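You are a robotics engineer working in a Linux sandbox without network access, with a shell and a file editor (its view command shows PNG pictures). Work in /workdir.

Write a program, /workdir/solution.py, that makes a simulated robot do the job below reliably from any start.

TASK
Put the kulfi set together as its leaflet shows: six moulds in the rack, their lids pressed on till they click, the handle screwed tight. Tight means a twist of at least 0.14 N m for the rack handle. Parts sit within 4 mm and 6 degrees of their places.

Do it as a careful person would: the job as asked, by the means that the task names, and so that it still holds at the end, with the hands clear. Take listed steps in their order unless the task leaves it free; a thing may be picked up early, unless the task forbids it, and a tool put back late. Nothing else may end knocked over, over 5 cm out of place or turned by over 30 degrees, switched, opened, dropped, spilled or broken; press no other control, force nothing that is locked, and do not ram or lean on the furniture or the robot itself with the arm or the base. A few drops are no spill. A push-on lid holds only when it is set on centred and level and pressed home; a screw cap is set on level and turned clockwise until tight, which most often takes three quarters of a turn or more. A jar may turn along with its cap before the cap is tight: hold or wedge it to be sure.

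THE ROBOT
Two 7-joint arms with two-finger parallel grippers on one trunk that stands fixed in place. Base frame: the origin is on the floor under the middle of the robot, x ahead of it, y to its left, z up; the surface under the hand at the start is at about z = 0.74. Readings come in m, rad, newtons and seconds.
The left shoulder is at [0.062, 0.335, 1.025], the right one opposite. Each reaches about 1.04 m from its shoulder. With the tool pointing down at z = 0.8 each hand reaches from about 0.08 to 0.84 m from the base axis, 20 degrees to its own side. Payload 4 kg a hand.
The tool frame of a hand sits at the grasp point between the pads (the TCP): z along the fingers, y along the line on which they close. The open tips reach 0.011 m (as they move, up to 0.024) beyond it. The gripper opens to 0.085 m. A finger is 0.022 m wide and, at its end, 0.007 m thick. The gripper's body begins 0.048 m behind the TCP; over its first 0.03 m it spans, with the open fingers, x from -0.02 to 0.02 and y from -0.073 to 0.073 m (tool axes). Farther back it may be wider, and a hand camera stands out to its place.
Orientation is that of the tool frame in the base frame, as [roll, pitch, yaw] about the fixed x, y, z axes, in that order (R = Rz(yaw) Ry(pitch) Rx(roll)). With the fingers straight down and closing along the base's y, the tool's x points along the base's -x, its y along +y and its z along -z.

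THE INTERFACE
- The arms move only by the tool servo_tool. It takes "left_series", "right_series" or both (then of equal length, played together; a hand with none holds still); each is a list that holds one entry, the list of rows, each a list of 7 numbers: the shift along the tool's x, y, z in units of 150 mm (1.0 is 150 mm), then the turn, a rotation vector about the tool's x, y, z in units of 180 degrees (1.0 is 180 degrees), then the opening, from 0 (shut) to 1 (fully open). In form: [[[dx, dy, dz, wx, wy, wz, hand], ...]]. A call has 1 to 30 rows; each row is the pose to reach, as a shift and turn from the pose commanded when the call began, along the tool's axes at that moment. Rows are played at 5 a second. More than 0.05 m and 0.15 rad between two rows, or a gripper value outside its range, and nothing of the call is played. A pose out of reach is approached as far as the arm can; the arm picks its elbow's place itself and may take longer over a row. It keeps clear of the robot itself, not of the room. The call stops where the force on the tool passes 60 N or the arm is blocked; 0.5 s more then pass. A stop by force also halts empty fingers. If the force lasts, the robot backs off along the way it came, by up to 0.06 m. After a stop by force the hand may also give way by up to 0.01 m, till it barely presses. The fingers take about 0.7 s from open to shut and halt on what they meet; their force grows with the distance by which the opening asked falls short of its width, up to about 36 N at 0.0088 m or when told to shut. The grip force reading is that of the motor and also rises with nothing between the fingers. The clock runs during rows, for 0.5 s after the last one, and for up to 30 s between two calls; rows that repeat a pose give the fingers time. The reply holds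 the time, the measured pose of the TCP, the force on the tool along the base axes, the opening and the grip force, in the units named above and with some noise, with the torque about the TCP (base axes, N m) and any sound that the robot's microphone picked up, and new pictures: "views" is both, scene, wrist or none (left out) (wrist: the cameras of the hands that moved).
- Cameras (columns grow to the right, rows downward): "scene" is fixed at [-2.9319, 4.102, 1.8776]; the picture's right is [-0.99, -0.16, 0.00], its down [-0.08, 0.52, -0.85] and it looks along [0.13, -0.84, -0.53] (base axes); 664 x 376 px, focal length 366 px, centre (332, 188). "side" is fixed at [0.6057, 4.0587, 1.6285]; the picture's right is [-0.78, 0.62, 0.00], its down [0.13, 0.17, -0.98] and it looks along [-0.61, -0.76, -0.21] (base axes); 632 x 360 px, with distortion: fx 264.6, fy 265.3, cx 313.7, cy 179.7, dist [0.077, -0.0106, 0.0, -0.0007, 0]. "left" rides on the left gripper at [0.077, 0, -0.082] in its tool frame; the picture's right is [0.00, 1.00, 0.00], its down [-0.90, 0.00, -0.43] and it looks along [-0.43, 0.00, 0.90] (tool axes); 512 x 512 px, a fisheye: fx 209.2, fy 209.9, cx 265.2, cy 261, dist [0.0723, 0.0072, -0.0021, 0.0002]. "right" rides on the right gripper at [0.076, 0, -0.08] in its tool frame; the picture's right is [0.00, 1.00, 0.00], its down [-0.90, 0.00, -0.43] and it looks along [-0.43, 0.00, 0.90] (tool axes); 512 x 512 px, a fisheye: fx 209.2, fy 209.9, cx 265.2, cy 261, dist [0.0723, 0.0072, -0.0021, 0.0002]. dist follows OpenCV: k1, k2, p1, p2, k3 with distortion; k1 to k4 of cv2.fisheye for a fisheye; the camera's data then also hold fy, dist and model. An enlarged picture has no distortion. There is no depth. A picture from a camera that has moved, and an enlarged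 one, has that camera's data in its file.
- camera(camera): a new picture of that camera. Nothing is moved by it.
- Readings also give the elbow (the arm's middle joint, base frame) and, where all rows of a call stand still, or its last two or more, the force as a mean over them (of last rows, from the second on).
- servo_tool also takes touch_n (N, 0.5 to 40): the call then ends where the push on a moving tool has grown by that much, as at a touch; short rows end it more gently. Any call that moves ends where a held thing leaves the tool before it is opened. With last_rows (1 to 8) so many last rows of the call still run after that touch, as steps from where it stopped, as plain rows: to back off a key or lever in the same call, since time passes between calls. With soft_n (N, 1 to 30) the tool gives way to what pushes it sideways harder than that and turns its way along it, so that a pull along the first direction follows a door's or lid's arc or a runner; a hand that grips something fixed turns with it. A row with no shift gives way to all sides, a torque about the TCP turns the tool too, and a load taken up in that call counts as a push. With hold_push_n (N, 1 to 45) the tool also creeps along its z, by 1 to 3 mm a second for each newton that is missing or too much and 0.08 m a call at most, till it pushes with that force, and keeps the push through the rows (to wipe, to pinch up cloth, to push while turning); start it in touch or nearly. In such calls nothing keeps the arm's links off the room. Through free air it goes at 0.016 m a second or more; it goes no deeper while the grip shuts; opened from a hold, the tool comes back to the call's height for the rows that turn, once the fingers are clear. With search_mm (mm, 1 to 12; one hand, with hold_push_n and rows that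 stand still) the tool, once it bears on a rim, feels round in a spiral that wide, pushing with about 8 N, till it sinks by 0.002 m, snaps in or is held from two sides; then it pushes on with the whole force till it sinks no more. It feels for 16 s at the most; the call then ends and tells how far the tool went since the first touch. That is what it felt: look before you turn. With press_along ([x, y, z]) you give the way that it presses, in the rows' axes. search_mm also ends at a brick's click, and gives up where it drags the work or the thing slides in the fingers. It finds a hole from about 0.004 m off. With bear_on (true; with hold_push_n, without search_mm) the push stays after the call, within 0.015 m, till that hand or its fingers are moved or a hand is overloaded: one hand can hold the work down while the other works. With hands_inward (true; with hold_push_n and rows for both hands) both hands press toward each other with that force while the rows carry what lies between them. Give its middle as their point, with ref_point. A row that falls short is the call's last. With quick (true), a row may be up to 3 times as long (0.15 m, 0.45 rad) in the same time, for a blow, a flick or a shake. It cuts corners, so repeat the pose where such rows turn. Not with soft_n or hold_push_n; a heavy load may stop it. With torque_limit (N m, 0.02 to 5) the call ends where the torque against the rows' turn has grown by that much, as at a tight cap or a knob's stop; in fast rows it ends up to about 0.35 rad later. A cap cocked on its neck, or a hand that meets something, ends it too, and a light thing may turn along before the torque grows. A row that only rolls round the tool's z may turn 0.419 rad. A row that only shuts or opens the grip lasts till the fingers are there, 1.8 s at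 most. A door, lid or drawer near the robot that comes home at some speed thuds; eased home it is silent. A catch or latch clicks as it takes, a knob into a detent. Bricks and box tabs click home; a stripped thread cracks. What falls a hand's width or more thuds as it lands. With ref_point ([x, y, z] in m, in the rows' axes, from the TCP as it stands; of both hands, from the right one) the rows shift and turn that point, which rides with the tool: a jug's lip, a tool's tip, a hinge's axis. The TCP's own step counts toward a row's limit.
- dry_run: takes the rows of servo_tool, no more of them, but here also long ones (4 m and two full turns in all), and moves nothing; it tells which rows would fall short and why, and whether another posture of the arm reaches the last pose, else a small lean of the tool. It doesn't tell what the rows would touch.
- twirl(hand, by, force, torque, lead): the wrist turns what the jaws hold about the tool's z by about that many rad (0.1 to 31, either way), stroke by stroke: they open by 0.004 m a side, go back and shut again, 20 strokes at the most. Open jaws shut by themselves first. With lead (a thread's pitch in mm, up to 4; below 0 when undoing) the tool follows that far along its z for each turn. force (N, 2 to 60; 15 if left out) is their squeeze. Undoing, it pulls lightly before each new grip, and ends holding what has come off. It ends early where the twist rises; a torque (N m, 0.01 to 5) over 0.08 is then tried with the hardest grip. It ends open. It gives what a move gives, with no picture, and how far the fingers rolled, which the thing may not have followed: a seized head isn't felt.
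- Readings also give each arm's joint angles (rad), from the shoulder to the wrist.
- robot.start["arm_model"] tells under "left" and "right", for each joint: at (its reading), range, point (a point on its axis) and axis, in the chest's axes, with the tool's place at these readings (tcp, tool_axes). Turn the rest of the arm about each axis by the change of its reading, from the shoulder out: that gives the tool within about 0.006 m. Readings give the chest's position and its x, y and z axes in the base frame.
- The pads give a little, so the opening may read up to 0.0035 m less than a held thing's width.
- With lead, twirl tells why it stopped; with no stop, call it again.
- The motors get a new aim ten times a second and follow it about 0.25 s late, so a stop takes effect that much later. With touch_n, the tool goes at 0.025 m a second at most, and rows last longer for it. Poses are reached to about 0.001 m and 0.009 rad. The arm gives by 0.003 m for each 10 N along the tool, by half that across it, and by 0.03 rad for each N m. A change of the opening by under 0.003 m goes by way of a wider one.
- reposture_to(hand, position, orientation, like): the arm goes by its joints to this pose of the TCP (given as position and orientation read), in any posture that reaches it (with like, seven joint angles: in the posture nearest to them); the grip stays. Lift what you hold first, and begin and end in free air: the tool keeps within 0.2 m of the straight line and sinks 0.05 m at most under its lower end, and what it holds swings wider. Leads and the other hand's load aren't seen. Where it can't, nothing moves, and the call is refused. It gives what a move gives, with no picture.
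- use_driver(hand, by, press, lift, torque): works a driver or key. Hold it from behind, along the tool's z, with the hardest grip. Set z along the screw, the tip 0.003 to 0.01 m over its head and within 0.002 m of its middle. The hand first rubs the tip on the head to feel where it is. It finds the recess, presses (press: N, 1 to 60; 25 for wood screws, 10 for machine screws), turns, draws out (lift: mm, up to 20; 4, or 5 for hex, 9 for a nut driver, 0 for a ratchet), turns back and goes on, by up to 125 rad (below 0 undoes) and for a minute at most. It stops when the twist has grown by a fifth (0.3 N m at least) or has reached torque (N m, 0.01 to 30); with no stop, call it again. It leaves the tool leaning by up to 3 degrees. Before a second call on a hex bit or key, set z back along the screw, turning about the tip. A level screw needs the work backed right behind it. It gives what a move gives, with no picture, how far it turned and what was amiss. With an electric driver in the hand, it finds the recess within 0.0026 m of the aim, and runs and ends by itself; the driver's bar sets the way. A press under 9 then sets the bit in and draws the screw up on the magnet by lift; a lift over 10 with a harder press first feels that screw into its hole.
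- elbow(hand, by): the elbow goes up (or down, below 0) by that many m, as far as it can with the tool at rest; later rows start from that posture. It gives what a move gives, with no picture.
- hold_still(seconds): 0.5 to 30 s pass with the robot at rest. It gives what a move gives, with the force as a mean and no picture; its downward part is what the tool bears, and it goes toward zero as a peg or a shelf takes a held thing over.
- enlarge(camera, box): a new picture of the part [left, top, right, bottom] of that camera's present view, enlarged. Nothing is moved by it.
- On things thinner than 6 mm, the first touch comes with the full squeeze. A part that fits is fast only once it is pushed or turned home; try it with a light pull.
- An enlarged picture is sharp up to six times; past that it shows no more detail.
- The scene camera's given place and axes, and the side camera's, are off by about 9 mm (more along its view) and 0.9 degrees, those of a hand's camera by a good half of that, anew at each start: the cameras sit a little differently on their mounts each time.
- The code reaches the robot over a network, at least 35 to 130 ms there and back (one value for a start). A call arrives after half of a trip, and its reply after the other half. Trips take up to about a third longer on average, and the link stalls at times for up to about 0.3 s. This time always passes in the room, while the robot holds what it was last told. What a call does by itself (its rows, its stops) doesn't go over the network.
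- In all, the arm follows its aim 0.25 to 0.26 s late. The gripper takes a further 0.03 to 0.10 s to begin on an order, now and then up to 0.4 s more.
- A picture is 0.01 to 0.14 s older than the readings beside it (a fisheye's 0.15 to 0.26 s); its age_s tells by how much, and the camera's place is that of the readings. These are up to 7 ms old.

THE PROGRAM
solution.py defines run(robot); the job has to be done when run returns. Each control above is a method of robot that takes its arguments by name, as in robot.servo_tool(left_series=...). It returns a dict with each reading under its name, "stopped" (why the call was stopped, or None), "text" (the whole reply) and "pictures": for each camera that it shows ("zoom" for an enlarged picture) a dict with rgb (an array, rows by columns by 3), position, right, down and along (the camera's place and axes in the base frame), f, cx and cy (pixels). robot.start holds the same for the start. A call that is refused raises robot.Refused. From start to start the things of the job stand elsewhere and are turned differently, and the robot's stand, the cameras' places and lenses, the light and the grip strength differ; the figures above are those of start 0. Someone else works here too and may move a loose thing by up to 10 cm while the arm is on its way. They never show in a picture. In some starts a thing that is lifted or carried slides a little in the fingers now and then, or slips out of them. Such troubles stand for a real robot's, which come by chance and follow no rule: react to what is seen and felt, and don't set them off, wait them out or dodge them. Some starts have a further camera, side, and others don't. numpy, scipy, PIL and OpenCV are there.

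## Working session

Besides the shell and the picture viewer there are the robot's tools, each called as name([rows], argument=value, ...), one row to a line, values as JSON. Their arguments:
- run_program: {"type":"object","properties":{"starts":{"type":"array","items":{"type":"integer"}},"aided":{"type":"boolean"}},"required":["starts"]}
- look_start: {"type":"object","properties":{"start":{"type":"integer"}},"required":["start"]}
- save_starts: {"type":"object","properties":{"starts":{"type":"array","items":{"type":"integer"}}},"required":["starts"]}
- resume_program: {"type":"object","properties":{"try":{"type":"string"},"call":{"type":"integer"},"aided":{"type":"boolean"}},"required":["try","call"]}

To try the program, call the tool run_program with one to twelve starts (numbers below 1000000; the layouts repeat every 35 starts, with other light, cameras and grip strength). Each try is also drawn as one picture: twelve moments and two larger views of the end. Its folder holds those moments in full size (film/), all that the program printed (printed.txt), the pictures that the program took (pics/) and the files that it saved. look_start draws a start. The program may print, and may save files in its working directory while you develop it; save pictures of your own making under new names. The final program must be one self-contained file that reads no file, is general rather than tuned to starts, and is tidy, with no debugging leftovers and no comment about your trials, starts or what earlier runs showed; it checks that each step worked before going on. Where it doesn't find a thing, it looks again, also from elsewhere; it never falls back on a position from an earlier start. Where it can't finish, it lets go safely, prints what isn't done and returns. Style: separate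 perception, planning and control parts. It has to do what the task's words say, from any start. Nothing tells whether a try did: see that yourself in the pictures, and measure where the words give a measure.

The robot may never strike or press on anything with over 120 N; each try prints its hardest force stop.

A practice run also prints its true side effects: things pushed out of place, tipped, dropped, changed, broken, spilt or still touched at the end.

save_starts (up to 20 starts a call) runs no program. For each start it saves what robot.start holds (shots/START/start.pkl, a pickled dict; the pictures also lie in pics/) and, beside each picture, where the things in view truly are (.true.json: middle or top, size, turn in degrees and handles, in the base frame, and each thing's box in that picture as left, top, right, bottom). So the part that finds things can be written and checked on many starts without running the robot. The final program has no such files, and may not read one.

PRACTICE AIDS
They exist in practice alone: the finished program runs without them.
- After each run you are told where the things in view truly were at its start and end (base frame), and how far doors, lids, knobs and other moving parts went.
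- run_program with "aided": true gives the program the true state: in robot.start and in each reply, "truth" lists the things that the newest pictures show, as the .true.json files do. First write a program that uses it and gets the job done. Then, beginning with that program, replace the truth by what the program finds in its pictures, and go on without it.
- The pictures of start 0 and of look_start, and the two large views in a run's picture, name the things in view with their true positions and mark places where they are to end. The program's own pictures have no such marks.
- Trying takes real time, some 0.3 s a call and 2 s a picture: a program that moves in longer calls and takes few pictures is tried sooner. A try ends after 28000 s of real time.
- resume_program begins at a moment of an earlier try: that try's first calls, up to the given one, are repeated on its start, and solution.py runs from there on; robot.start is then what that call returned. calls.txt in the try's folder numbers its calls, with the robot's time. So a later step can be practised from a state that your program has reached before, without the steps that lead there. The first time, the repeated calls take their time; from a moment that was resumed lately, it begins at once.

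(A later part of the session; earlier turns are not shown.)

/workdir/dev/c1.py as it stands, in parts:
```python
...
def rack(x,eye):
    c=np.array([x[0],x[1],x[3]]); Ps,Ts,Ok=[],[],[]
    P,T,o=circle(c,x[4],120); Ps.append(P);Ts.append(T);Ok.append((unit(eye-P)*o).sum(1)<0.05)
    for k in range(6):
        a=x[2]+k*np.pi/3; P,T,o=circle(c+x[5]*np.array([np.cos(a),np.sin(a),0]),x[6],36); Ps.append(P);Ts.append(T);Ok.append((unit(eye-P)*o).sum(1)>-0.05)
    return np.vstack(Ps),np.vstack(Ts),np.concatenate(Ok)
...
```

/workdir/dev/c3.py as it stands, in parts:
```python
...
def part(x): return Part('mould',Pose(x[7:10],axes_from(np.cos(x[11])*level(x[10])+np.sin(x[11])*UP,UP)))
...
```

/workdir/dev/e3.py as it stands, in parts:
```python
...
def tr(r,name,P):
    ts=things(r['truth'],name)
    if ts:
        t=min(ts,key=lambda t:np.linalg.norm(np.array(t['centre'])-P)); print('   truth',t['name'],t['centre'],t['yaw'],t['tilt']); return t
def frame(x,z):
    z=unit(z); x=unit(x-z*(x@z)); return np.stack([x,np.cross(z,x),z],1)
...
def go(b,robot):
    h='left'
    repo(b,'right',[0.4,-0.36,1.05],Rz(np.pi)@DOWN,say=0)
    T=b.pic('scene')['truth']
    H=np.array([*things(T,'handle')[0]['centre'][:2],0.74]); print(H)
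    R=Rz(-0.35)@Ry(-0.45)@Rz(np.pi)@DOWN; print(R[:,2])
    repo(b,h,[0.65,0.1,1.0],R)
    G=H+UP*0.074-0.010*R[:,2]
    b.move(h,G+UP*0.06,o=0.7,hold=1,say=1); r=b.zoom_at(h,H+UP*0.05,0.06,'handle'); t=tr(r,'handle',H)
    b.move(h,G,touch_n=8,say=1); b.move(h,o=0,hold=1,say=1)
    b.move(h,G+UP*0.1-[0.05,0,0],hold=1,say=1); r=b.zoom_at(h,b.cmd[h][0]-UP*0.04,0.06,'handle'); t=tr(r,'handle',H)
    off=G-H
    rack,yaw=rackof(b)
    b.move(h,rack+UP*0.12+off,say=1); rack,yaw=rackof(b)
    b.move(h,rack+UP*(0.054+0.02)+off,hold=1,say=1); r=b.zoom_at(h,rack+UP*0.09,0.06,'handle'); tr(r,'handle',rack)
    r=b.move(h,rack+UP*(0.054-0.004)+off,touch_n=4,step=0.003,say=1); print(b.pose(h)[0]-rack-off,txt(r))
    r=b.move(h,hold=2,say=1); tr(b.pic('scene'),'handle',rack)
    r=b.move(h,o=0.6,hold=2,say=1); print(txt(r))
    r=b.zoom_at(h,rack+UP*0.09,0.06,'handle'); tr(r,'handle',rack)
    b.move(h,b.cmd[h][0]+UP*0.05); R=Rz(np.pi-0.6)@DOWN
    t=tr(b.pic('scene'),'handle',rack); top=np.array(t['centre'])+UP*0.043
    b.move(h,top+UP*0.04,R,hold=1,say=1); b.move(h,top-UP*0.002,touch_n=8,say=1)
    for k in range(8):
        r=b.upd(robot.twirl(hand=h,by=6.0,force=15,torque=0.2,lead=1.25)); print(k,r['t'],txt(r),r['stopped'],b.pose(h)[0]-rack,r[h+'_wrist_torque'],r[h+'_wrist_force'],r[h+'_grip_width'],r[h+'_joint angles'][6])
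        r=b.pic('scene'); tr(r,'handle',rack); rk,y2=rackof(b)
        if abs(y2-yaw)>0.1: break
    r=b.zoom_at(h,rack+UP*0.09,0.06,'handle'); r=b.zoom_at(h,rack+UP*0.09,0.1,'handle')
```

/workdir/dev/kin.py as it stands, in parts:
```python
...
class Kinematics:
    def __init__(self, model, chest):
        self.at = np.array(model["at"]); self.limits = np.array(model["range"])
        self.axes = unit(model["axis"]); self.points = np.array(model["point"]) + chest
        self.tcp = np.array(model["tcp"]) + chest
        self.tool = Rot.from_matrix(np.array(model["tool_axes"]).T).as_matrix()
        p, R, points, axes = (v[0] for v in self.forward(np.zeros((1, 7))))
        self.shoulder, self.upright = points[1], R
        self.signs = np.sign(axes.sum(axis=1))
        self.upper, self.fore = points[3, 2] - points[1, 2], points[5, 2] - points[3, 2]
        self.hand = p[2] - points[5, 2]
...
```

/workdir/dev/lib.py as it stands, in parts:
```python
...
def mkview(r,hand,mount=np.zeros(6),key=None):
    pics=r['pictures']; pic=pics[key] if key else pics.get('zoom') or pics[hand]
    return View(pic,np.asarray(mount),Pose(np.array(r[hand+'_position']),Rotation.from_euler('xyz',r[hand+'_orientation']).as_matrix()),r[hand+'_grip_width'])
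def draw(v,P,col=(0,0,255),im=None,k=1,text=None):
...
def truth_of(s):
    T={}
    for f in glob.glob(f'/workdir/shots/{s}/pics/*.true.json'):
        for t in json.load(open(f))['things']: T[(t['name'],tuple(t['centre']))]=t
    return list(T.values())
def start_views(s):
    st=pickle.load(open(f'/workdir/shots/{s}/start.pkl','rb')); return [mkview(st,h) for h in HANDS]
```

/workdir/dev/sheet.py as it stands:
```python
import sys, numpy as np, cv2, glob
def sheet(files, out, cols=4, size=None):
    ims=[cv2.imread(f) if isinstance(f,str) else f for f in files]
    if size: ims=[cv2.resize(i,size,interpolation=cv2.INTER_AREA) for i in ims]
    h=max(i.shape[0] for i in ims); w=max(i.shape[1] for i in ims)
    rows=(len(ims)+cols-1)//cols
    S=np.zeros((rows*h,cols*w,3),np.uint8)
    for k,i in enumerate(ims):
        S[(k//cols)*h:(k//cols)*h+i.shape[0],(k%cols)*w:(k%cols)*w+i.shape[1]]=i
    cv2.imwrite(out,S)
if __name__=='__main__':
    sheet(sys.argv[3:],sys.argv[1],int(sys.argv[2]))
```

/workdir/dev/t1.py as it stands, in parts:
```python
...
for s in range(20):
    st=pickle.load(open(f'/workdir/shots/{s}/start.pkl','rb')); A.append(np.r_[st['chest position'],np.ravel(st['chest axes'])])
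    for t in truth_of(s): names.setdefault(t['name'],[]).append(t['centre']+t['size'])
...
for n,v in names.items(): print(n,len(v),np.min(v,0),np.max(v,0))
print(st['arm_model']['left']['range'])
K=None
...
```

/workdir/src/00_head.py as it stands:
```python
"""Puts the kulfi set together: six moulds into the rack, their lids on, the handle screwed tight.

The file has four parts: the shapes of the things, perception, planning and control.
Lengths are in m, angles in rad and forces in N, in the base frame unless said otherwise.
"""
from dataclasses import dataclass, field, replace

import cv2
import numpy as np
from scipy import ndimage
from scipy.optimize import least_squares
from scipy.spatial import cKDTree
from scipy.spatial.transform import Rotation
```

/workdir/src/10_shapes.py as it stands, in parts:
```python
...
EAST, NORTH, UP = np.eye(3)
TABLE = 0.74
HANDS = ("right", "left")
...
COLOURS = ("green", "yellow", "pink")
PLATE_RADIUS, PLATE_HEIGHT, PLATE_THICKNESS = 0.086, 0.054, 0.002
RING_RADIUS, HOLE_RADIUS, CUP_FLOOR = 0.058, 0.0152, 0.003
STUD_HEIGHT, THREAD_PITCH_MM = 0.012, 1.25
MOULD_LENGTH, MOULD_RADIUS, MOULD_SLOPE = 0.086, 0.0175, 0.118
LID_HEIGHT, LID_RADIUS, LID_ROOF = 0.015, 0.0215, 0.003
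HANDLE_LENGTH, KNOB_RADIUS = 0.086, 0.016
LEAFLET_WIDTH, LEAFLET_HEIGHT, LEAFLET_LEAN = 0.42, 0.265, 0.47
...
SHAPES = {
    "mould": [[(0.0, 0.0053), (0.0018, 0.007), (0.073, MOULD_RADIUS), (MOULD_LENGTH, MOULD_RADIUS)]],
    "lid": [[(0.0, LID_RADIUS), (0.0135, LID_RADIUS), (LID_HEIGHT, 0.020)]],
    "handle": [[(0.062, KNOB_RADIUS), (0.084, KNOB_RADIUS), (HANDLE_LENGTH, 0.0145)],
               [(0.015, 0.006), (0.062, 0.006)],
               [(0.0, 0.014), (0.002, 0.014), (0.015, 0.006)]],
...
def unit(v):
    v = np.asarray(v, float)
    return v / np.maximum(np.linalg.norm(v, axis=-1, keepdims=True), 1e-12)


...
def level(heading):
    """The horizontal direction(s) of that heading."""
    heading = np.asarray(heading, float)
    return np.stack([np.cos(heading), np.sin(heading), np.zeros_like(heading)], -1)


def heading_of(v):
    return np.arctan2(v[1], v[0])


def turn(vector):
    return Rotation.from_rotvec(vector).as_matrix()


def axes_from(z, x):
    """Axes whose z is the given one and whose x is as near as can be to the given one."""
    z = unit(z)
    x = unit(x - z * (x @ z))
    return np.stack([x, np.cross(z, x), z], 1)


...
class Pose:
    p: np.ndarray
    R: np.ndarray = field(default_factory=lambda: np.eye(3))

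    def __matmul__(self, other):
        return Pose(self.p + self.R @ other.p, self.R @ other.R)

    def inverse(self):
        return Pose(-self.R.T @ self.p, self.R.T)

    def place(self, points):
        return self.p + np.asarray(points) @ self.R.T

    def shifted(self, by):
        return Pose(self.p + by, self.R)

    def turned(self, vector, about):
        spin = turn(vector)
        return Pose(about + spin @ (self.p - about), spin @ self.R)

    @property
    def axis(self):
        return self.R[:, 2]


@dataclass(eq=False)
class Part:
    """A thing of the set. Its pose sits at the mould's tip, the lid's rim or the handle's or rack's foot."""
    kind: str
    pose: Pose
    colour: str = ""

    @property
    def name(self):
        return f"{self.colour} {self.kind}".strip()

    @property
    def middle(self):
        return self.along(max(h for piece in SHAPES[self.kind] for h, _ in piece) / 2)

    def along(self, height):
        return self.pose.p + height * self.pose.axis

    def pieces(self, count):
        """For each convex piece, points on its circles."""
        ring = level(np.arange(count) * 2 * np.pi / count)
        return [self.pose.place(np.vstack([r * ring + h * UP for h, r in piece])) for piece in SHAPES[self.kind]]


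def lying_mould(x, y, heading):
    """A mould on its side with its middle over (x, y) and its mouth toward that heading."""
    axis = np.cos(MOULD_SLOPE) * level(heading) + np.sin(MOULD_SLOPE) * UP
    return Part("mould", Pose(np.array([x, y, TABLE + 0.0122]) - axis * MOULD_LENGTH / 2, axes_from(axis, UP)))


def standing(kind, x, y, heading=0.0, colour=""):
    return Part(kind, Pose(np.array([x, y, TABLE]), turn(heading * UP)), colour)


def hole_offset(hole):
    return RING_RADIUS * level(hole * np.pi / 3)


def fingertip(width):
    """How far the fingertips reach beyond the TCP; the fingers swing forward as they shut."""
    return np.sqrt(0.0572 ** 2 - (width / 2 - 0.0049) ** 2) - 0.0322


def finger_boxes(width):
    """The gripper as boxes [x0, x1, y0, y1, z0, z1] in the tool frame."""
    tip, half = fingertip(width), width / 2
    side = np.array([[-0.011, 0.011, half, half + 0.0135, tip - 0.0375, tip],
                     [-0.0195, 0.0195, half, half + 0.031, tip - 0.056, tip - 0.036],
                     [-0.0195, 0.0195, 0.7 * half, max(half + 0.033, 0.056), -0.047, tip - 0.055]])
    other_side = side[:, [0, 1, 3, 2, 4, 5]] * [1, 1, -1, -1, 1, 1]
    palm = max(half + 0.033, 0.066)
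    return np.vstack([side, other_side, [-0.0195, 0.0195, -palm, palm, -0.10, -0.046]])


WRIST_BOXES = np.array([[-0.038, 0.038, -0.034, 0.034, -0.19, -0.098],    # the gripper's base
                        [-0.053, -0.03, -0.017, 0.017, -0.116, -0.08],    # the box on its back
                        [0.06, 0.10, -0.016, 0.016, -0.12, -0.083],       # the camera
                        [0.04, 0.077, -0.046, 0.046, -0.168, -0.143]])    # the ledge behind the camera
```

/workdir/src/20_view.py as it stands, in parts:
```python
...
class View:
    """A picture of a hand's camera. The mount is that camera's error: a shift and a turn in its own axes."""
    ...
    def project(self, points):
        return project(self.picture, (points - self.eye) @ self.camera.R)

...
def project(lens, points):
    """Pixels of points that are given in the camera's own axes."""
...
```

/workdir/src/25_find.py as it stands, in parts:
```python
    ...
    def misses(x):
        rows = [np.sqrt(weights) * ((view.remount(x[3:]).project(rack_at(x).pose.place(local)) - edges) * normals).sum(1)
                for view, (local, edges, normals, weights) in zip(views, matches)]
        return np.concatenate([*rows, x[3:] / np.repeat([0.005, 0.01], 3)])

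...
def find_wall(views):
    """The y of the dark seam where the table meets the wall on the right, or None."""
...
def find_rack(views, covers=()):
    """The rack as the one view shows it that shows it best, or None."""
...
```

View /workdir/dev/a.png

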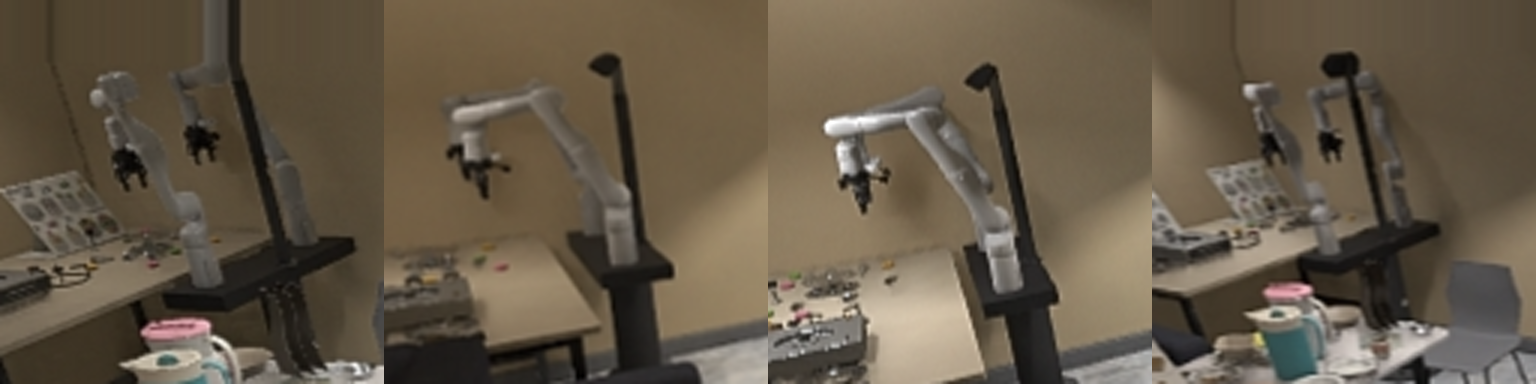

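```bash
cd /workdir && python - <<'E'
s=open('src/10_shapes.py').read()
s=s.replace("RING_RADIUS, HOLE_RADIUS, CUP_FLOOR = 0.058, 0.0152, 0.003\nSTUD_HEIGHT, THREAD_PITCH_MM = 0.012, 1.25\n",
"RING_RADIUS, HOLE_RADIUS = 0.058, 0.0152\nMOULD_SEAT, LID_SEAT = 0.004, 0.0815\nSTUD_RADIUS, STUD_HEIGHT, THREAD_LENGTH, THREAD_PITCH = 0.004, 0.012, 0.008, 0.00125\n")
s=s.replace("LID_HEIGHT, LID_RADIUS, LID_ROOF = 0.015, 0.0215, 0.003","LID_HEIGHT, LID_RADIUS, DIMPLE_RADIUS = 0.015, 0.0215, 0.006")
s=s.replace("""    side = np.array([[-0.011, 0.011, half, half + 0.0135, tip - 0.0375, tip],
""","""    side = np.array([[-0.011, 0.011, half, half + 0.008, tip - 0.02, tip],
                     [-0.011, 0.011, half, half + 0.0135, tip - 0.0375, tip - 0.02],
""")
s=s.replace("""    @property
    def axis(self):
        return self.R[:, 2]
""","""    def toward(self, other, share):
        spin = Rotation.from_matrix(other.R @ self.R.T).as_rotvec()
        return Pose(self.p + share * (other.p - self.p), turn(share * spin) @ self.R)

    def angle_to(self, other):
        return Rotation.from_matrix(other.R @ self.R.T).magnitude()

    @property
    def axis(self):
        return self.R[:, 2]
""")
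s=s.replace('''def fingertip(width):''','''@dataclass(eq=False)
class Rack:
    """The rack and what its holes hold: nothing, an open "mould", or a mould with a lid of some colour."""
    plate: Part
    holes: tuple = ("",) * 6
    handle: Part = None

    def seat(self, kind, hole=None, colour=""):
        """That part in its place on the rack."""
        height = {"mould": MOULD_SEAT, "lid": LID_SEAT, "handle": PLATE_HEIGHT}[kind]
        offset = height * UP + (0 if hole is None else hole_offset(hole))
        return Part(kind, self.plate.pose @ Pose(offset), colour)

    def filled(self, hole, content):
        return replace(self, holes=(*self.holes[:hole], content, *self.holes[hole + 1:]))

    def parts(self):
        moulds = [self.seat("mould", hole) for hole, content in enumerate(self.holes) if content]
        lids = [self.seat("lid", hole, content) for hole, content in enumerate(self.holes) if content in COLOURS]
        return [self.plate, *moulds, *lids] + [self.handle] * (self.handle is not None)


@dataclass(eq=False)
class Scene:
    """What is known of the table. The leaflet's pose sits in the middle of its foot, with x away from the robot."""
    wall: float = None
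    leaflet: Pose = None
    rack: Rack = None
    loose: list = field(default_factory=list)
    clutter: np.ndarray = field(default_factory=lambda: np.zeros((0, 3)))

    def parts(self):
        return (self.rack.parts() if self.rack else []) + self.loose


def fingertip(width):''')
open('src/10_shapes.py','w').write(s)
s=open('src/00_head.py').read()
s=s.replace("from dataclasses import dataclass, field, replace\n","from dataclasses import dataclass, field, replace\nfrom functools import lru_cache\nfrom itertools import product\n").replace("from scipy.spatial import cKDTree\n","")
open('src/00_head.py','w').write(s)
E
cat > src/30_plan.py <<'E'
# ======================================================================================
# Planning
# ======================================================================================

TRAVEL_FLOOR = TABLE + 0.11    # on its way, a hand and its load stay above all that stands on the table
CAMERA_IN_TOOL, SIGHT_IN_TOOL = np.array([0.077, 0, -0.082]), unit([-0.27, 0, 0.96])
MAST = np.array([0.02, 0.0, 0.09, 1.6])
NEAREST_LEAFLET, NEAREST_WALL = 0.80, -0.48    # assumed until they have been seen


class Kinematics:
    """An arm as the robot describes it. Postures come in rows of seven joint angles."""

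    def __init__(self, model, chest):
        self.at, self.limits = np.array(model["at"]), np.array(model["range"])
        self.axes, self.points = unit(model["axis"]), np.array(model["point"]) + chest
        self.tool = Pose(np.array(model["tcp"]) + chest, Rotation.from_matrix(np.array(model["tool_axes"]).T).as_matrix())
        tcp, self.stretched, points, axes = (column[0] for column in self.forward(np.zeros((1, 7))))
        self.signs, self.shoulder = np.sign(axes.sum(1)), points[1]
        self.upper_arm, self.forearm, self.hand = np.diff([*points[[1, 3, 5], 2], tcp[2]])

    def forward(self, q):
        """For each posture the tool's place and axes, and each joint's place and axis."""
        spins = turn(((q - self.at)[..., None] * self.axes).reshape(-1, 3)).reshape(-1, 7, 3, 3)
        R, shift = np.tile(np.eye(3), (len(q), 1, 1)), np.zeros((len(q), 3))
        points, axes = [], []
        for j in range(7):
            points.append(R @ self.points[j] + shift)
            axes.append(R @ self.axes[j])
            R = R @ spins[:, j]
            shift = points[-1] - R @ self.points[j]
        return R @ self.tool.p + shift, R @ self.tool.R, np.stack(points, 1), np.stack(axes, 1)

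    def pose(self, posture):
        return Pose(*(column[0] for column in self.forward(posture[None])[:2]))

    def settle(self, q, pose):
        """The postures in which the robot's own servo would reach that nearby pose, and their misses."""
        for _ in range(4):
            p, R, points, axes = self.forward(q)
            J = np.concatenate([np.cross(axes, p[:, None] - points), axes], 2)
            miss = np.hstack([pose.p - p, Rotation.from_matrix(pose.R @ R.transpose(0, 2, 1)).as_rotvec()])
            q = q + (J @ np.linalg.solve(J.transpose(0, 2, 1) @ J + 1e-5 * np.eye(6), miss[..., None]))[..., 0]
        return q, np.abs(miss).max(1)

    def reaches(self, pose):
        span = np.linalg.norm(pose.p - self.hand * pose.axis - self.shoulder)
        return 0.27 < span < self.upper_arm + self.forearm - 0.012

    def postures(self, pose):
        """Postures that come close to the pose, with the elbow swung to various sides."""
        def euler(M, sign):
            return np.stack([np.arctan2(sign * M[:, 1, 2], sign * M[:, 0, 2]), sign * np.arccos(M[:, 2, 2].clip(-1, 1)),
                             np.arctan2(sign * M[:, 2, 1], -sign * M[:, 2, 0])], 1)

        if not self.reaches(pose):
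            return np.zeros((0, 7))
        line = pose.p - self.hand * pose.axis - self.shoulder
        span, swivels = np.linalg.norm(line), np.linspace(-1.25, 1.25, 10)
        lift = np.arccos((self.upper_arm ** 2 + span ** 2 - self.forearm ** 2) / (2 * self.upper_arm * span))
        upper = (np.sin(lift) * level(swivels) + np.cos(lift) * UP) @ axes_from(line, UP).T
        fore = unit(line - self.upper_arm * upper)
        hinge = unit(np.cross(upper, fore))
        shoulder = np.stack([np.cross(hinge, upper), hinge, upper], 2)
        wrist = np.stack([np.cross(hinge, fore), hinge, fore], 1) @ pose.R @ self.stretched.T
        bend = np.arccos((upper * fore).sum(1))
        q = np.vstack([np.column_stack([euler(shoulder, 1), bend, euler(wrist, sign)]) for sign in (1, -1)]) * self.signs
        return q[self.slack(q) > 0.1]

    def slack(self, q):
        return np.minimum(q - self.limits[:, 0], self.limits[:, 1] - q).min(-1)

    def balls(self, q):
        """Balls that cover the arm from the shoulder to the gripper's base: their middles and radii."""
        p, R, points, _ = self.forward(q)
        knots = [points[:, 1], points[:, 3], points[:, 5], p - 0.19 * R[:, :, 2]]
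        middles = [a + share * (b - a) for a, b, count in zip(knots, knots[1:], (7, 6, 3))
                   for share in np.arange(1, count + 1) / count]
        return np.stack(middles, 1), np.repeat([0.062, 0.066, 0.052, 0.055, 0.048], [6, 1, 5, 1, 3])

    def envelope(self, q):
        """Balls (x, y, z, radius) that cover the whole arm with its hand, however that is rolled."""
        p, R, _, _ = self.forward(q)
        hand = [(p + depth * R[:, :, 2], radius) for depth, radius in ((0, 0.035), (-0.06, 0.075), (-0.12, 0.105))]
        middles, radii = self.balls(q)
        base = [(self.shoulder[None] - drop * UP, 0.07) for drop in (0, 0.1, 0.2)]
        return np.vstack([np.column_stack([middle, np.full(len(middle), radius)])
                          for middle, radius in [*zip(middles.transpose(1, 0, 2), radii), *hand, *base]])


@lru_cache
def hand_points(width):
    """Points on the surface of a hand that is open to that width, in the tool frame."""
    points = []
    for box in np.vstack([finger_boxes(width), WRIST_BOXES]):
        low, high = box[0::2], box[1::2]
        grid = np.array(list(product(*[np.linspace(a, b, int((b - a) / 0.014) + 2) for a, b in zip(low, high)])))
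        points.append(grid[((grid == low) | (grid == high)).any(1)])
    return np.vstack(points)


def posts_of(part):
    """Upright posts (x, y, radius, top) that cover a part."""
    posts = []
    for piece in SHAPES[part.kind]:
        heights, radii = np.transpose(piece)
        lean = np.linalg.norm(part.pose.axis[:2])
        for height in np.linspace(heights[0], heights[-1], 2 + int(lean * np.ptp(heights) / 0.008)):
            middle, radius = part.along(height), np.interp(height, heights, radii)
            posts.append([*middle[:2], radius, middle[2] + lean * radius])
    if part.kind == "rack":
        posts.append([*part.pose.p[:2], STUD_RADIUS, TABLE + PLATE_HEIGHT + STUD_HEIGHT])
    return posts


class Space:
    """What an arm has to keep clear of: the things of the scene, the mast and some balls of the other arm."""

    def __init__(self, scene, balls, without=None):
        clutter = np.insert(scene.clutter, 2, 0.008, axis=1)
        self.posts = np.vstack([MAST, clutter, *[posts_of(part) for part in scene.parts() if part is not without]])
        self.wall = NEAREST_WALL if scene.wall is None else scene.wall - 0.004
        self.leaflet, self.balls = scene.leaflet, balls

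    def gaps(self, points):
        """The distance of each point from the nearest thing above the table; negative inside of one."""
        flat = points.reshape(-1, 3)
        low, high = flat.min(0), flat.max(0)
        x, y, z = self.leaflet.inverse().place(flat).T if self.leaflet else (flat - [NEAREST_LEAFLET, 0, TABLE]).T
        beside = np.abs(y) - (LEAFLET_WIDTH / 2 if self.leaflet else np.inf)
        gap = np.maximum.reduce([z * np.sin(LEAFLET_LEAN) - x * np.cos(LEAFLET_LEAN), beside, z - LEAFLET_HEIGHT])
        gap = np.minimum(gap, flat[:, 1] - self.wall)
        posts = self.posts[(np.linalg.norm(self.posts[:, :2] - self.posts[:, :2].clip(low[:2], high[:2]), axis=1)
                            < self.posts[:, 2] + 0.08) & (self.posts[:, 3] > low[2] - 0.08)]
        for x, y, radius, top in posts:
            gap = np.minimum(gap, np.maximum(np.hypot(flat[:, 0] - x, flat[:, 1] - y) - radius, flat[:, 2] - top))
        near = np.linalg.norm(self.balls[:, :3] - self.balls[:, :3].clip(low, high), axis=1) < self.balls[:, 3] + 0.1
        for *middle, radius in self.balls[near]:
            gap = np.minimum(gap, np.linalg.norm(flat - middle, axis=1) - radius - 0.02)
        return gap.reshape(points.shape[:-1])


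@dataclass(eq=False)
class Approach:
    """A way to bring the tool to a goal: by the joints to the hover, and from there in straight lines."""
    goal: Pose
    hover: Pose
    cost: float
    posture: np.ndarray = None
    choice: object = None


class Planner:
    """Plans for one arm, from its present posture, with a hand that is open to some width and may carry a load."""

    def __init__(self, kinematics, posture, space, width, load=None):
        self.kinematics, self.posture, self.space = kinematics, posture, space
        self.hand = hand_points(round(width, 3))
        self.carried = np.vstack([self.hand, *load.pieces(12)]) if load else self.hand

    def hand_gap(self, tool):
        points = tool.place(self.hand)
        return self.space.gaps(points).min() if points[:, 2].min() > TABLE + 0.0005 else -1.0

    def arm_gaps(self, q):
        middles, radii = self.kinematics.balls(q)
        return (np.minimum(self.space.gaps(middles), middles[..., 2] - TABLE - 0.09) - radii).min(1)

    def strain(self, q):
        """How awkward postures are: far from here, twisted, near a limit or a stretched joint, or near a thing."""
        return (0.15 * np.abs(q - self.posture).max(1) + 0.04 * (q[:, 0::2] ** 2).sum(1)
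                + 0.05 / self.kinematics.slack(q).clip(0.02) + (0.3 - np.abs(q[:, 5])).clip(0)
                + 0.006 / self.arm_gaps(q).clip(0.0005))

    def raised(self, tool):
        return tool.shifted(UP * max(0, TRAVEL_FLOOR + 0.012 - tool.place(self.carried)[:, 2].min()))

    def follow(self, q, poses):
        """The postures after straight moves through these poses, and which of them stay clear all the way."""
        good = np.ones(len(q), bool)
        for start, end in zip(poses, poses[1:]):
            count = int(max(np.linalg.norm(end.p - start.p) / 0.04, start.angle_to(end) / 0.2)) + 1
            for share in np.arange(1, count + 1) / count:
                pose = start.toward(end, share)
                q, miss = self.kinematics.settle(q, pose)
                good &= (miss < 0.001) & (self.kinematics.slack(q) > 0.06) & (self.arm_gaps(q) > 0)
                good &= self.hand_gap(pose) > 0.0005
        return q, good

    def can_follow(self, poses):
        return self.follow(self.posture[None], [self.kinematics.pose(self.posture), *poses])[1][0]

    def approaches(self, goals, stand_off=0.0):
        """The workable approaches to goals that come as (tool pose, cost, choice), the cheapest first."""
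        drafts = []
        for goal, cost, choice in goals:
            hover = self.raised(goal.shifted(-stand_off * goal.axis))
            if not (self.kinematics.reaches(goal) and self.kinematics.reaches(hover)):
                continue
            gap, q = self.hand_gap(goal), self.kinematics.postures(goal)
            if gap > 0.0025 and len(q):
                drafts.append(Approach(goal, hover, cost + 0.003 / gap + self.strain(q).min(), choice=choice))
        for draft in sorted(drafts, key=lambda draft: draft.cost):
            at_goal, _ = self.kinematics.settle(self.kinematics.postures(draft.goal), draft.goal)
            at_hover, good = self.follow(at_goal, [draft.goal, draft.hover])
            good &= (self.arm_gaps(at_goal) > 0.005) & (self.arm_gaps(at_hover) > 0.005)
            if good.any():
                yield replace(draft, posture=at_hover[good][(self.strain(at_goal) + self.strain(at_hover))[good].argmin()])

    def best(self, goals, stand_off=0.0):
        return next(self.approaches(goals, stand_off), None)

    def room(self, q):
        """How much more room than it needs for travelling the arm has in each posture."""
        p, R, _, _ = self.kinematics.forward(q)
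        points = p[:, None] + self.carried[::3] @ R.transpose(0, 2, 1)
        hand = np.minimum(self.space.gaps(points) - 0.012, points[..., 2] - TRAVEL_FLOOR).min(1)
        return np.minimum(hand, self.arm_gaps(q) - 0.005)

    def route(self, goal, random):
        """Postures that lead to that one, each in a straight line of the joints from the last, or None."""
        def line(a, b):
            return np.linspace(a, b, 3 + int(np.abs(b - a).sum() / 0.08))

        def length(way):
            return np.abs(np.diff([self.posture, *way], axis=0)).max(1).sum() + 0.4 * len(way)

        def legs(a, b):
            """The robot only keeps to the joints' line where the tool stays near its own straight line."""
            p = self.kinematics.forward(line(a, b))[0]
            stray = np.linalg.norm(p - np.linspace(p[0], p[-1], len(p)), axis=1).max()
            if stray < 0.12 and p[:, 2].min() > min(p[0, 2], p[-1, 2]) - 0.03:
                return [b]
            return legs(a, (a + b) / 2) + legs((a + b) / 2, b)

        ends = np.array([self.posture, goal])
        least = min(0, self.room(ends).min() - 0.001)
        lifted = [self.kinematics.settle(end[None], self.kinematics.pose(end).shifted([-0.02, 0, 0.06]))[0][0]
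                  for end in ends]
        vias = [ends.mean(0) + random.normal(0, spread, 7) for spread in np.linspace(0.1, 0.8, 150)]
        ways = [[*first, *middle, *last, goal] for first in ([], lifted[:1]) for last in ([], lifted[1:])
                for middle in [[], *[[via] for via in vias]]]
        verdicts = {}
        for way in sorted(ways, key=length):
            pairs = list(zip([self.posture, *way], way))
            for a, b in pairs:
                key = (a.tobytes(), b.tobytes())
                if key not in verdicts:
                    verdicts[key] = self.kinematics.slack(b) > 0.05 and self.room(line(a, b)).min() >= least
                if not verdicts[key]:
                    break
            else:
                return [leg for a, b in pairs for leg in legs(a, b)]
        return None


# ---------------------------------------------------------------- goals for the tool

def leaning(heading, lean, roll=0.0):
    """Tool axes with the fingers leaning from straight down toward that heading; unrolled, the camera is on top."""
    fingers = np.sin(lean) * level(heading) - np.cos(lean) * UP
    return axes_from(fingers, level(heading) + UP * np.sin(lean)) @ turn(roll * UP)


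def viewpoint(target, axes, distance):
    return Pose(target - axes @ (CAMERA_IN_TOOL + distance * SIGHT_IN_TOOL), axes)


def viewpoints(target, distance, slant_cost=3.0):
    """Goals from which the camera sees the target; those that look straight down cost least."""
    for heading, lean, roll in product(np.radians(range(-90, 91, 30)), np.radians([0, 15, 30, 45]), (-0.7, 0, 0.7)):
        axes = leaning(heading, lean, roll)
        yield viewpoint(target, axes, distance), slant_cost * (1 + (axes @ SIGHT_IN_TOOL)[2]), None


def varied_approaches(planner, target, count):
    """Approaches to views of the target that differ as much as can be in direction, roll and distance."""
    easy = [approach for distance in (0.23, 0.29)
            for approach, _ in zip(planner.approaches(viewpoints(target, distance, 1.0)), range(22))]
    chosen = sorted(easy, key=lambda approach: approach.cost)[:1]
    easy = [approach for approach in easy if np.abs(approach.posture - chosen[0].posture).max() < 1.7]
    while easy and len(chosen) < count:
        chosen.append(max(easy, key=lambda approach: min(
            approach.goal.angle_to(other.goal) + np.arccos(0.9999 * approach.goal.axis @ other.goal.axis)
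            + 3 * np.linalg.norm(approach.goal.p - other.goal.p) for other in chosen)))
    return chosen


@dataclass(frozen=True)
class Grasp:
    """How a kind of part is held. A slant is the angle between the fingers and the part's axis, seen from its top."""
    height: float
    width: float
    wide: float
    ajar: float
    slants: tuple
    best_slant: float


GRASPS = {
    "mould": Grasp(0.076, 0.0337, 0.054, 0.043, (48, 56, 62, 68, 74, 80), 64),
    "lid": Grasp(0.0075, 0.0426, 0.062, 0.051, (-20, -10, 0, 10, 20, 28, 36, 45), 5),
    "handle": Grasp(0.074, 0.0315, 0.056, 0.046, (-20, -10, 0, 10, 20, 28, 36, 45, 56, 68), 5),
}
SPINS = np.radians(np.arange(0, 360, 15))


def grip_on(part, slant, spin):
    """The tool's pose for gripping the part, raised where the fingertips would meet what the part rests on."""
    grasp = GRASPS[part.kind]
    axes = axes_from(part.pose.axis, np.array([1e-3, 0, -1])) @ leaning(spin, np.radians(slant))
    tool = Pose(part.along(grasp.height) - 0.013 * axes[:, 2], axes)
    tips = tool.place([[x, y, fingertip(grasp.width)] for x in (-0.011, 0.011)
                       for y in (-grasp.wide / 2 - 0.008, grasp.wide / 2 + 0.008)])
    ground = min(piece[:, 2].min() for piece in part.pieces(12))
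    return tool.shifted(UP * max(0, ground + 0.002 - tips[:, 2].min()))


def pick_goals(part, slant):
    for spin in SPINS:
        tool = grip_on(part, slant, spin)
        if tool.axis[2] < -0.55 and abs(tool.R[2, 1]) < 0.3:
            yield tool, np.radians(slant - GRASPS[part.kind].best_slant) ** 2 + 2 * abs(tool.R[2, 1]), (slant, spin)


def tool_for(load, place):
    """The tool's pose that brings a load, given in the tool frame, to a place."""
    return place.pose @ load.pose.inverse()


def place_goals(load, places):
    """Goals for places that come as (part, cost, choice); the load may be spun about its axis."""
    for (place, cost, choice), spin in product(places, SPINS):
        tool = tool_for(load, replace(place, pose=place.pose @ Pose(np.zeros(3), turn(spin * UP))))
        if tool.axis[2] < -0.1:
            yield tool, cost, choice


def corrected(goal, load, place):
    """The pose nearest to the goal that brings the load to the place."""
    axes = axes_from(place.pose.axis, goal.R @ load.pose.R[:, 0])
    return tool_for(load, replace(place, pose=Pose(place.pose.p, axes)))


E
cat > src/40_arm.py <<'E'
# ======================================================================================
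# Control
# ======================================================================================

class Mishap(Exception):
    """A step didn't go as planned."""


class Arm:
    """One arm with its readings, its camera and its load, a part given in the tool frame."""

    def __init__(self, robot, hand):
        self.robot, self.hand = robot, hand
        self.kinematics = Kinematics(robot.start["arm_model"][hand], np.array(robot.start["chest position"]))
        self.mount, self.load, self.opening = np.zeros(6), None, 1.0
        self.read(robot.start)
        self.lens = robot.start["pictures"][hand]
        self.first_view = View(self.lens, self.mount, self.tool, self.width)
        self.camera = self.tool.inverse() @ self.first_view.camera

    def read(self, reply):
        def reading(name):
            return np.array(reply[f"{self.hand}_{name}"])

        self.tool = Pose(reading("position"), Rotation.from_euler("xyz", reading("orientation")).as_matrix())
        self.posture, self.width = reading("joint angles"), float(reading("grip_width"))
        self.force, self.torque = reading("wrist_force"), reading("wrist_torque")

    def call(self, control, **arguments):
        try:
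            reply = getattr(self.robot, control)(**arguments)
        except self.robot.Refused as refusal:
            raise Mishap(f"{control} was refused: {refusal}") from None
        if f"{self.hand}_position" in reply:
            self.read(reply)
        if self.load and self.width < 0.6 * GRASPS[self.load.kind].width:
            lost, self.load = self.load, None
            raise Mishap(f"the {lost.name} slipped out of the {self.hand} hand")
        return reply

    def play(self, poses, **options):
        """Moves the tool through these poses, five of them a second."""
        steps = [self.tool.inverse() @ pose for pose in poses]
        rows = [[*map(float, step.p / 0.15), *map(float, Rotation.from_matrix(step.R).as_rotvec() / np.pi), self.opening]
                for step in steps]
        return self.call("servo_tool", **{f"{self.hand}_series": [rows]}, views="none", **options)

    def glide(self, goal, step=0.025, **options):
        """Moves the tool straight to the goal and lets it come to rest."""
        count = min(29, int(max(np.linalg.norm(goal.p - self.tool.p) / step, self.tool.angle_to(goal) / 0.12)) + 1)
        return self.play([self.tool.toward(goal, k / count) for k in [*range(1, count + 1), count]], **options)

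    def reach(self, goal):
        """Glides to a goal that should be free."""
        if self.glide(goal, touch_n=7)["stopped"] and np.linalg.norm(goal.p - self.tool.p) > 0.002:
            raise Mishap(f"the {self.hand} hand met something on its way")

    def set_fingers(self, width):
        self.opening = float(min(1, width / 0.085))
        return self.play([self.tool] * 2)

    def swing(self, posture):
        """Moves the joints straight to a posture."""
        pose = self.kinematics.pose(posture)
        reply = self.call("reposture_to", hand=self.hand, position=pose.p.tolist(),
                          orientation=Rotation.from_matrix(pose.R).as_euler("xyz").tolist(), like=posture.tolist())
        if reply["stopped"] or np.linalg.norm(pose.p - self.tool.p) > 0.02:
            raise Mishap(f"the {self.hand} arm was stopped on its way: {reply['stopped']}")

    def look(self, target=None, radius=None):
        """A new view: the whole picture, or an enlargement of what lies within that radius of the target."""
        if target is None:
            picture = self.call("camera", camera=self.hand)["pictures"][self.hand]
        else:
            local = (self.tool @ self.camera).inverse().place(target)
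            half = np.clip(self.lens["f"] * np.arctan(radius / np.linalg.norm(local)), 40, 150)
            middle = project(self.lens, local).clip(half, self.lens["rgb"].shape[0] - 1 - half)
            box = [int(edge) for edge in (*(middle - half), *(middle + half))]
            picture = self.call("enlarge", camera=self.hand, box=box)["pictures"]["zoom"]
        return View(picture, self.mount, self.tool, self.width)


E
cat > src/50_job.py <<'E'
PARKING = {"right": np.array([0.33, -0.33, 1.12]), "left": np.array([0.33, 0.40, 1.12])}
SURVEY_SPOTS = {"right": [(0.44, -0.36), (0.76, -0.36), (0.76, -0.12)],
                "left": [(0.44, -0.12), (0.42, 0.12), (0.74, 0.12)]}


class Job:
    """The two arms, what they know of the scene, and the steps of the leaflet."""

    def __init__(self, robot):
        self.arms = [Arm(robot, hand) for hand in HANDS]
        self.scene = Scene()
        self.random = np.random.default_rng(0)

    # ------------------------------------------------------------ getting about

    def other(self, arm):
        return self.arms[1 - self.arms.index(arm)]

    def parking(self, arm):
        pose = Pose(PARKING[arm.hand], leaning(0.0, 0.2))
        q = arm.kinematics.postures(pose)
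        return arm.kinematics.settle(q[[np.abs(q[:, 2]).argmin()]], pose)[0][0]

    def planner(self, arm, width=None, load=None, without=None, alone=False):
        """A planner for the arm; alone, it takes the other arm to be parked."""
        other = self.other(arm)
        balls = other.kinematics.envelope((self.parking(other) if alone else other.posture)[None])
        return Planner(arm.kinematics, arm.posture, Space(self.scene, balls, without),
                       arm.width if width is None else width, load or arm.load)

    def travel(self, arm, posture):
        planner = self.planner(arm)
        above = planner.raised(arm.tool)
        if above.p[2] > arm.tool.p[2] + 0.01:
            arm.glide(above)
        route = self.planner(arm).route(posture, self.random)
        if route is None:
            raise Mishap(f"the {arm.hand} arm has no free way")
        for leg in route:
            arm.swing(leg)

    def park(self, arm):
        if np.abs(arm.posture - self.parking(arm)).max() > 0.1:
            self.travel(arm, self.parking(arm))

    def go(self, arm, approach):
        """Brings the arm to the approach's hover, with the other arm out of its way."""
        if approach is None:
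            raise Mishap(f"the {arm.hand} arm can't get where it is needed")
        self.park(self.other(arm))
        self.travel(arm, approach.posture)
        arm.call("hold_still", seconds=0.5)

    # ------------------------------------------------------------ looking

    def overview(self):
        """Whole pictures from above all parts of the table."""
        views = []
        for arm in sorted(self.arms, key=lambda arm: -np.abs(arm.posture - self.parking(arm)).max()):
            for x, y in SURVEY_SPOTS[arm.hand]:
                goals = viewpoints(np.array([x, y, TABLE]), 0.31, slant_cost=8)
                approach = self.planner(arm, alone=True).best(goals)
                if approach:
                    self.go(arm, approach)
                    views.append(arm.look())
        return views

    def calibrate(self, arm):
        """Measures how the arm's camera sits on its mount, from several views of the bare rack."""
        middle = self.scene.rack.plate.along(PLATE_HEIGHT)
        views = []
        for approach in varied_approaches(self.planner(arm, alone=True), middle, 4):
            self.go(arm, approach)
            views.append(arm.look(middle, 0.115))
        mount, plate, support = calibrate(views, self.scene.rack.plate)
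        print(arm.hand, mount * 1000, plate.pose.p, support)
        if support > 0.5:
            arm.mount, self.scene.rack = mount, Rack(plate)


def run(robot):
    job = Job(robot)
    views = [arm.first_view for arm in job.arms]
    job.scene.wall = find_wall(views)
    plate = find_rack(views) or find_rack(job.overview())
    job.scene.rack = Rack(plate)
    for arm in job.arms:
        job.calibrate(arm)
    views = job.overview()
    import pickle
    pickle.dump((views and [(v.picture, v.tool.p, v.tool.R, v.width) for v in views], [a.mount for a in job.arms], job.scene.wall), open('survey.pkl', 'wb'))
E
cat > dev/wrap.py <<'E'


# ---- development only
_run = run
def run(robot):
    import pickle, time
    np.set_printoptions(precision=4, suppress=True, linewidth=170)
    log = []
    def pack(r):
        r = dict(r)
        if r.get('pictures'):
            r['pictures'] = {k: dict(p, rgb=cv2.imencode('.png', p['rgb'])[1].tobytes()) for k, p in r['pictures'].items() if k not in ('scene', 'side')}
        return r
    class Proxy:
        start, Refused = robot.start, robot.Refused
        def __getattr__(self, name):
            def call(**a):
                try: r = getattr(robot, name)(**a)
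                except robot.Refused as e:
                    log.append((name, a, str(e))); raise
                log.append((name, a, pack(r))); return r
            return call
    log.append(('start', {}, pack(robot.start)))
    t0 = time.time(); c0 = time.process_time()
    try: _run(Proxy())
    finally:
        pickle.dump(log, open('log.pkl', 'wb')); print('real %.0f s, cpu %.0f s' % (time.time() - t0, time.process_time() - c0))
E
cat > dev/fake.py <<'E'
"""kinematic stand-in for planning tests"""
from lib import *
class Fake:
    class Refused(Exception): pass
    def __init__(s,n):
        s.start=pickle.load(open(f'/workdir/shots/{n}/start.pkl','rb')); s.r={k:v for k,v in s.start.items() if k!='pictures'}; s.r['stopped']=None; s.r['text']=''
        s.K={h:Kinematics(s.start['arm_model'][h],np.array(s.start['chest position'])) for h in HANDS}; s.t=0; s.n=0
    def setq(s,h,q):
        P=s.K[h].pose(q); s.r[h+'_joint angles']=q; s.r[h+'_position']=P.p; s.r[h+'_orientation']=Rotation.from_matrix(P.R).as_euler('xyz')
    def reposture_to(s,hand,position,orientation,like):
        s.t+=1+2.9*np.abs(np.array(like)-s.r[hand+'_joint angles']).max(); s.n+=1; s.setq(hand,np.array(like)); return dict(s.r)
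    def hold_still(s,seconds): s.t+=seconds; return dict(s.r)
    def servo_tool(s,views=None,left_series=None,right_series=None,**k):
        for h,ser in (('left',left_series),('right',right_series)):
            if not ser: continue
            q=np.array(s.r[h+'_joint angles']); P=s.K[h].pose(q); assert len(ser[0])<=30
            for row in ser[0]:
                row=np.array(row); q,m=s.K[h].settle(q[None],P@Pose(row[:3]*.15,turn(row[3:6]*np.pi))); q=q[0]
                if m[0]>2e-3 or s.K[h].slack(q)<0.02: print('   !! short',h,m,s.K[h].slack(q))
            s.setq(h,q); s.r[h+'_grip_width']=max(row[6]*0.085,getattr(s,'thing',0) if row[6]==0 else 0); s.t+=.5+.2*len(ser[0]); s.n+=1
        return dict(s.r)
    def camera(s,camera): return dict(s.r,pictures=s.start['pictures'])
    def enlarge(s,camera,box): return dict(s.r,pictures={'zoom':s.start['pictures'][camera]})
E
cat > dev/p1.py <<'E'
from fake import *
for n in range(20):
    R=Fake(n); job=Job(R); T=truth_of(n); tr=[t for t in T if t['name']=='kulfi rack'][0]
    job.scene.wall=find_wall(start_views(n)); job.scene.rack=Rack(standing('rack',*tr['centre'][:2],np.radians(tr['yaw'])))
    t=time.time(); out=[]
    for arm in job.arms:
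        ap=varied_approaches(job.planner(arm,alone=True),job.scene.rack.plate.along(.054),4)
        for a in ap: job.go(arm,a)
        out.append([(round(np.degrees(np.arccos(-(a.goal.R@SIGHT_IN_TOOL)[2]))),round(np.degrees(heading_of(a.goal.R[:,0])))) for a in ap])
    t1=R.t; v=job.overview()
    print(n,tr['centre'][:2],out,len(v),'sim %.0f %.0f calls %d cpu %.1f'%(t1,R.t-t1,R.n,time.time()-t))
E
python dev/p1.py
```

```text
0 [0.646, -0.131] [[(1, -30), (16, -100), (20, 14), (14, -60)], [(14, -60), (1, 0), (10, -131), (29, -90)]] 6 sim 61 30 calls 18 cpu 4.8
1 [0.574, -0.186] [[(1, -60), (16, -130), (16, 0), (10, -41)], [(14, -60), (10, -131), (10, 11), (29, -90)]] 6 sim 65 29 calls 19 cpu 4.2
2 [0.534, -0.128] [[(1, 90), (16, 10), (20, 46), (16, 130)], [(1, -60), (20, -134), (10, 11), (34, -40)]] 6 sim 67 30 calls 17 cpu 4.0
3 [0.618, -0.113] [[(1, 90), (14, 30), (16, 40), (16, 130)], [(14, -60), (10, -11), (10, -131), (20, 14)]] 6 sim 68 31 calls 18 cpu 4.2
4 [0.625, -0.129] [[(1, -30), (16, -100), (20, 14), (14, -60)], [(14, -60), (1, 0), (10, -131), (29, -90)]] 6 sim 59 31 calls 17 cpu 5.0
5 [0.62, -0.173] [[(1, -60), (14, 0), (16, -10), (16, -100)], [(14, -60), (1, 0), (10, -131), (29, -90)]] 6 sim 61 29 calls 17 cpu 4.3
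6 [0.499, -0.181] [[(1, 90), (16, 10), (20, 46), (16, 130)], [(14, -90), (34, -10), (16, -40), (20, -74)]] 6 sim 60 30 calls 17 cpu 4.6
7 [0.65, -0.143] [[(10, 101), (20, 16), (16, 40), (20, 74)], [(1, -30), (14, -90), (10, 41), (34, -10)]] 6 sim 73 33 calls 22 cpu 3.8
8 [0.43, -0.163] [[(10, -19), (16, -100), (16, 30), (10, -71)], [(14, -90), (16, -40), (20, -16), (20, -74)]] 6 sim 63 30 calls 17 cpu 4.6
9 [0.567, -0.182] [[(1, -30), (16, -130), (1, -90), (14, -60)], [(1, -60), (20, -134), (20, 14), (34, -40)]] 6 sim 69 31 calls 20 cpu 4.7
10 [0.719, -0.122] [[(10, 101), (20, -14), (20, 46), (10, 41)], [(14, -60), (14, 0), (29, -90), (34, -10)]] 6 sim 65 31 calls 18 cpu 4.0
11 [0.577, -0.138] [[(1, 90), (20, 16), (16, 40), (16, 130)], [(14, -60), (10, -131), (10, 11), (16, -50)]] 6 sim 62 31 calls 17 cpu 4.2
12 [0.621, -0.242] [[(1, -30), (16, -100), (14, -60), (16, -60)], [(14, -60), (34, -140), (10, 11), (10, -101)]] 6 sim 65 30 calls 19 cpu 4.0
13 [0.618, -0.213] [[(1, -60), (20, 14), (16, -130), (16, -10)], [(14, -60), (34, -140), (10, 11), (29, -30)]] 6 sim 70 34 calls 20 cpu 3.8
14 [0.652, -0.109] [[(1, -30), (16, -100), (20, 14), (14, -60)], [(14, -60), (1, 0), (10, -131), (29, -90)]] 6 sim 60 31 calls 17 cpu 4.0
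15 [0.578, -0.147] [[(1, -60), (16, -130), (10, -11), (14, -30)], [(14, -60), (1, 0), (10, -131), (29, -90)]] 6 sim 62 31 calls 18 cpu 4.9
16 [0.579, -0.229] [[(1, -60), (16, -130), (10, -11), (20, -16)], [(14, -60), (34, -140), (10, 11), (10, -131)]] 6 sim 69 31 calls 19 cpu 4.7
17 [0.628, -0.121] [[(1, -30), (16, -100), (20, 14), (14, -60)], [(14, -60), (1, 0), (10, -131), (29, -90)]] 6 sim 60 31 calls 17 cpu 4.0
18 [0.494, -0.125] [[(1, -60), (16, 20), (16, -100), (10, -11)], [(14, -90), (16, -30), (20, -74), (20, -16)]] 6 sim 63 31 calls 20 cpu 5.0
19 [0.751, -0.116] [[(10, 101), (20, -14), (10, 41), (20, 46)], [(14, -60), (34, -140), (34, 20), (34, -50)]] 6 sim 67 32 calls 20 cpu 3.6
```

```bash
cd /workdir && sed -i 's/viewpoints(target, distance, 1.0)), range(22))/viewpoints(target, distance, 0.5)), range(36))/' src/30_plan.py && cat src/*.py dev/wrap.py > solution.py
```

```text
(no output)
```

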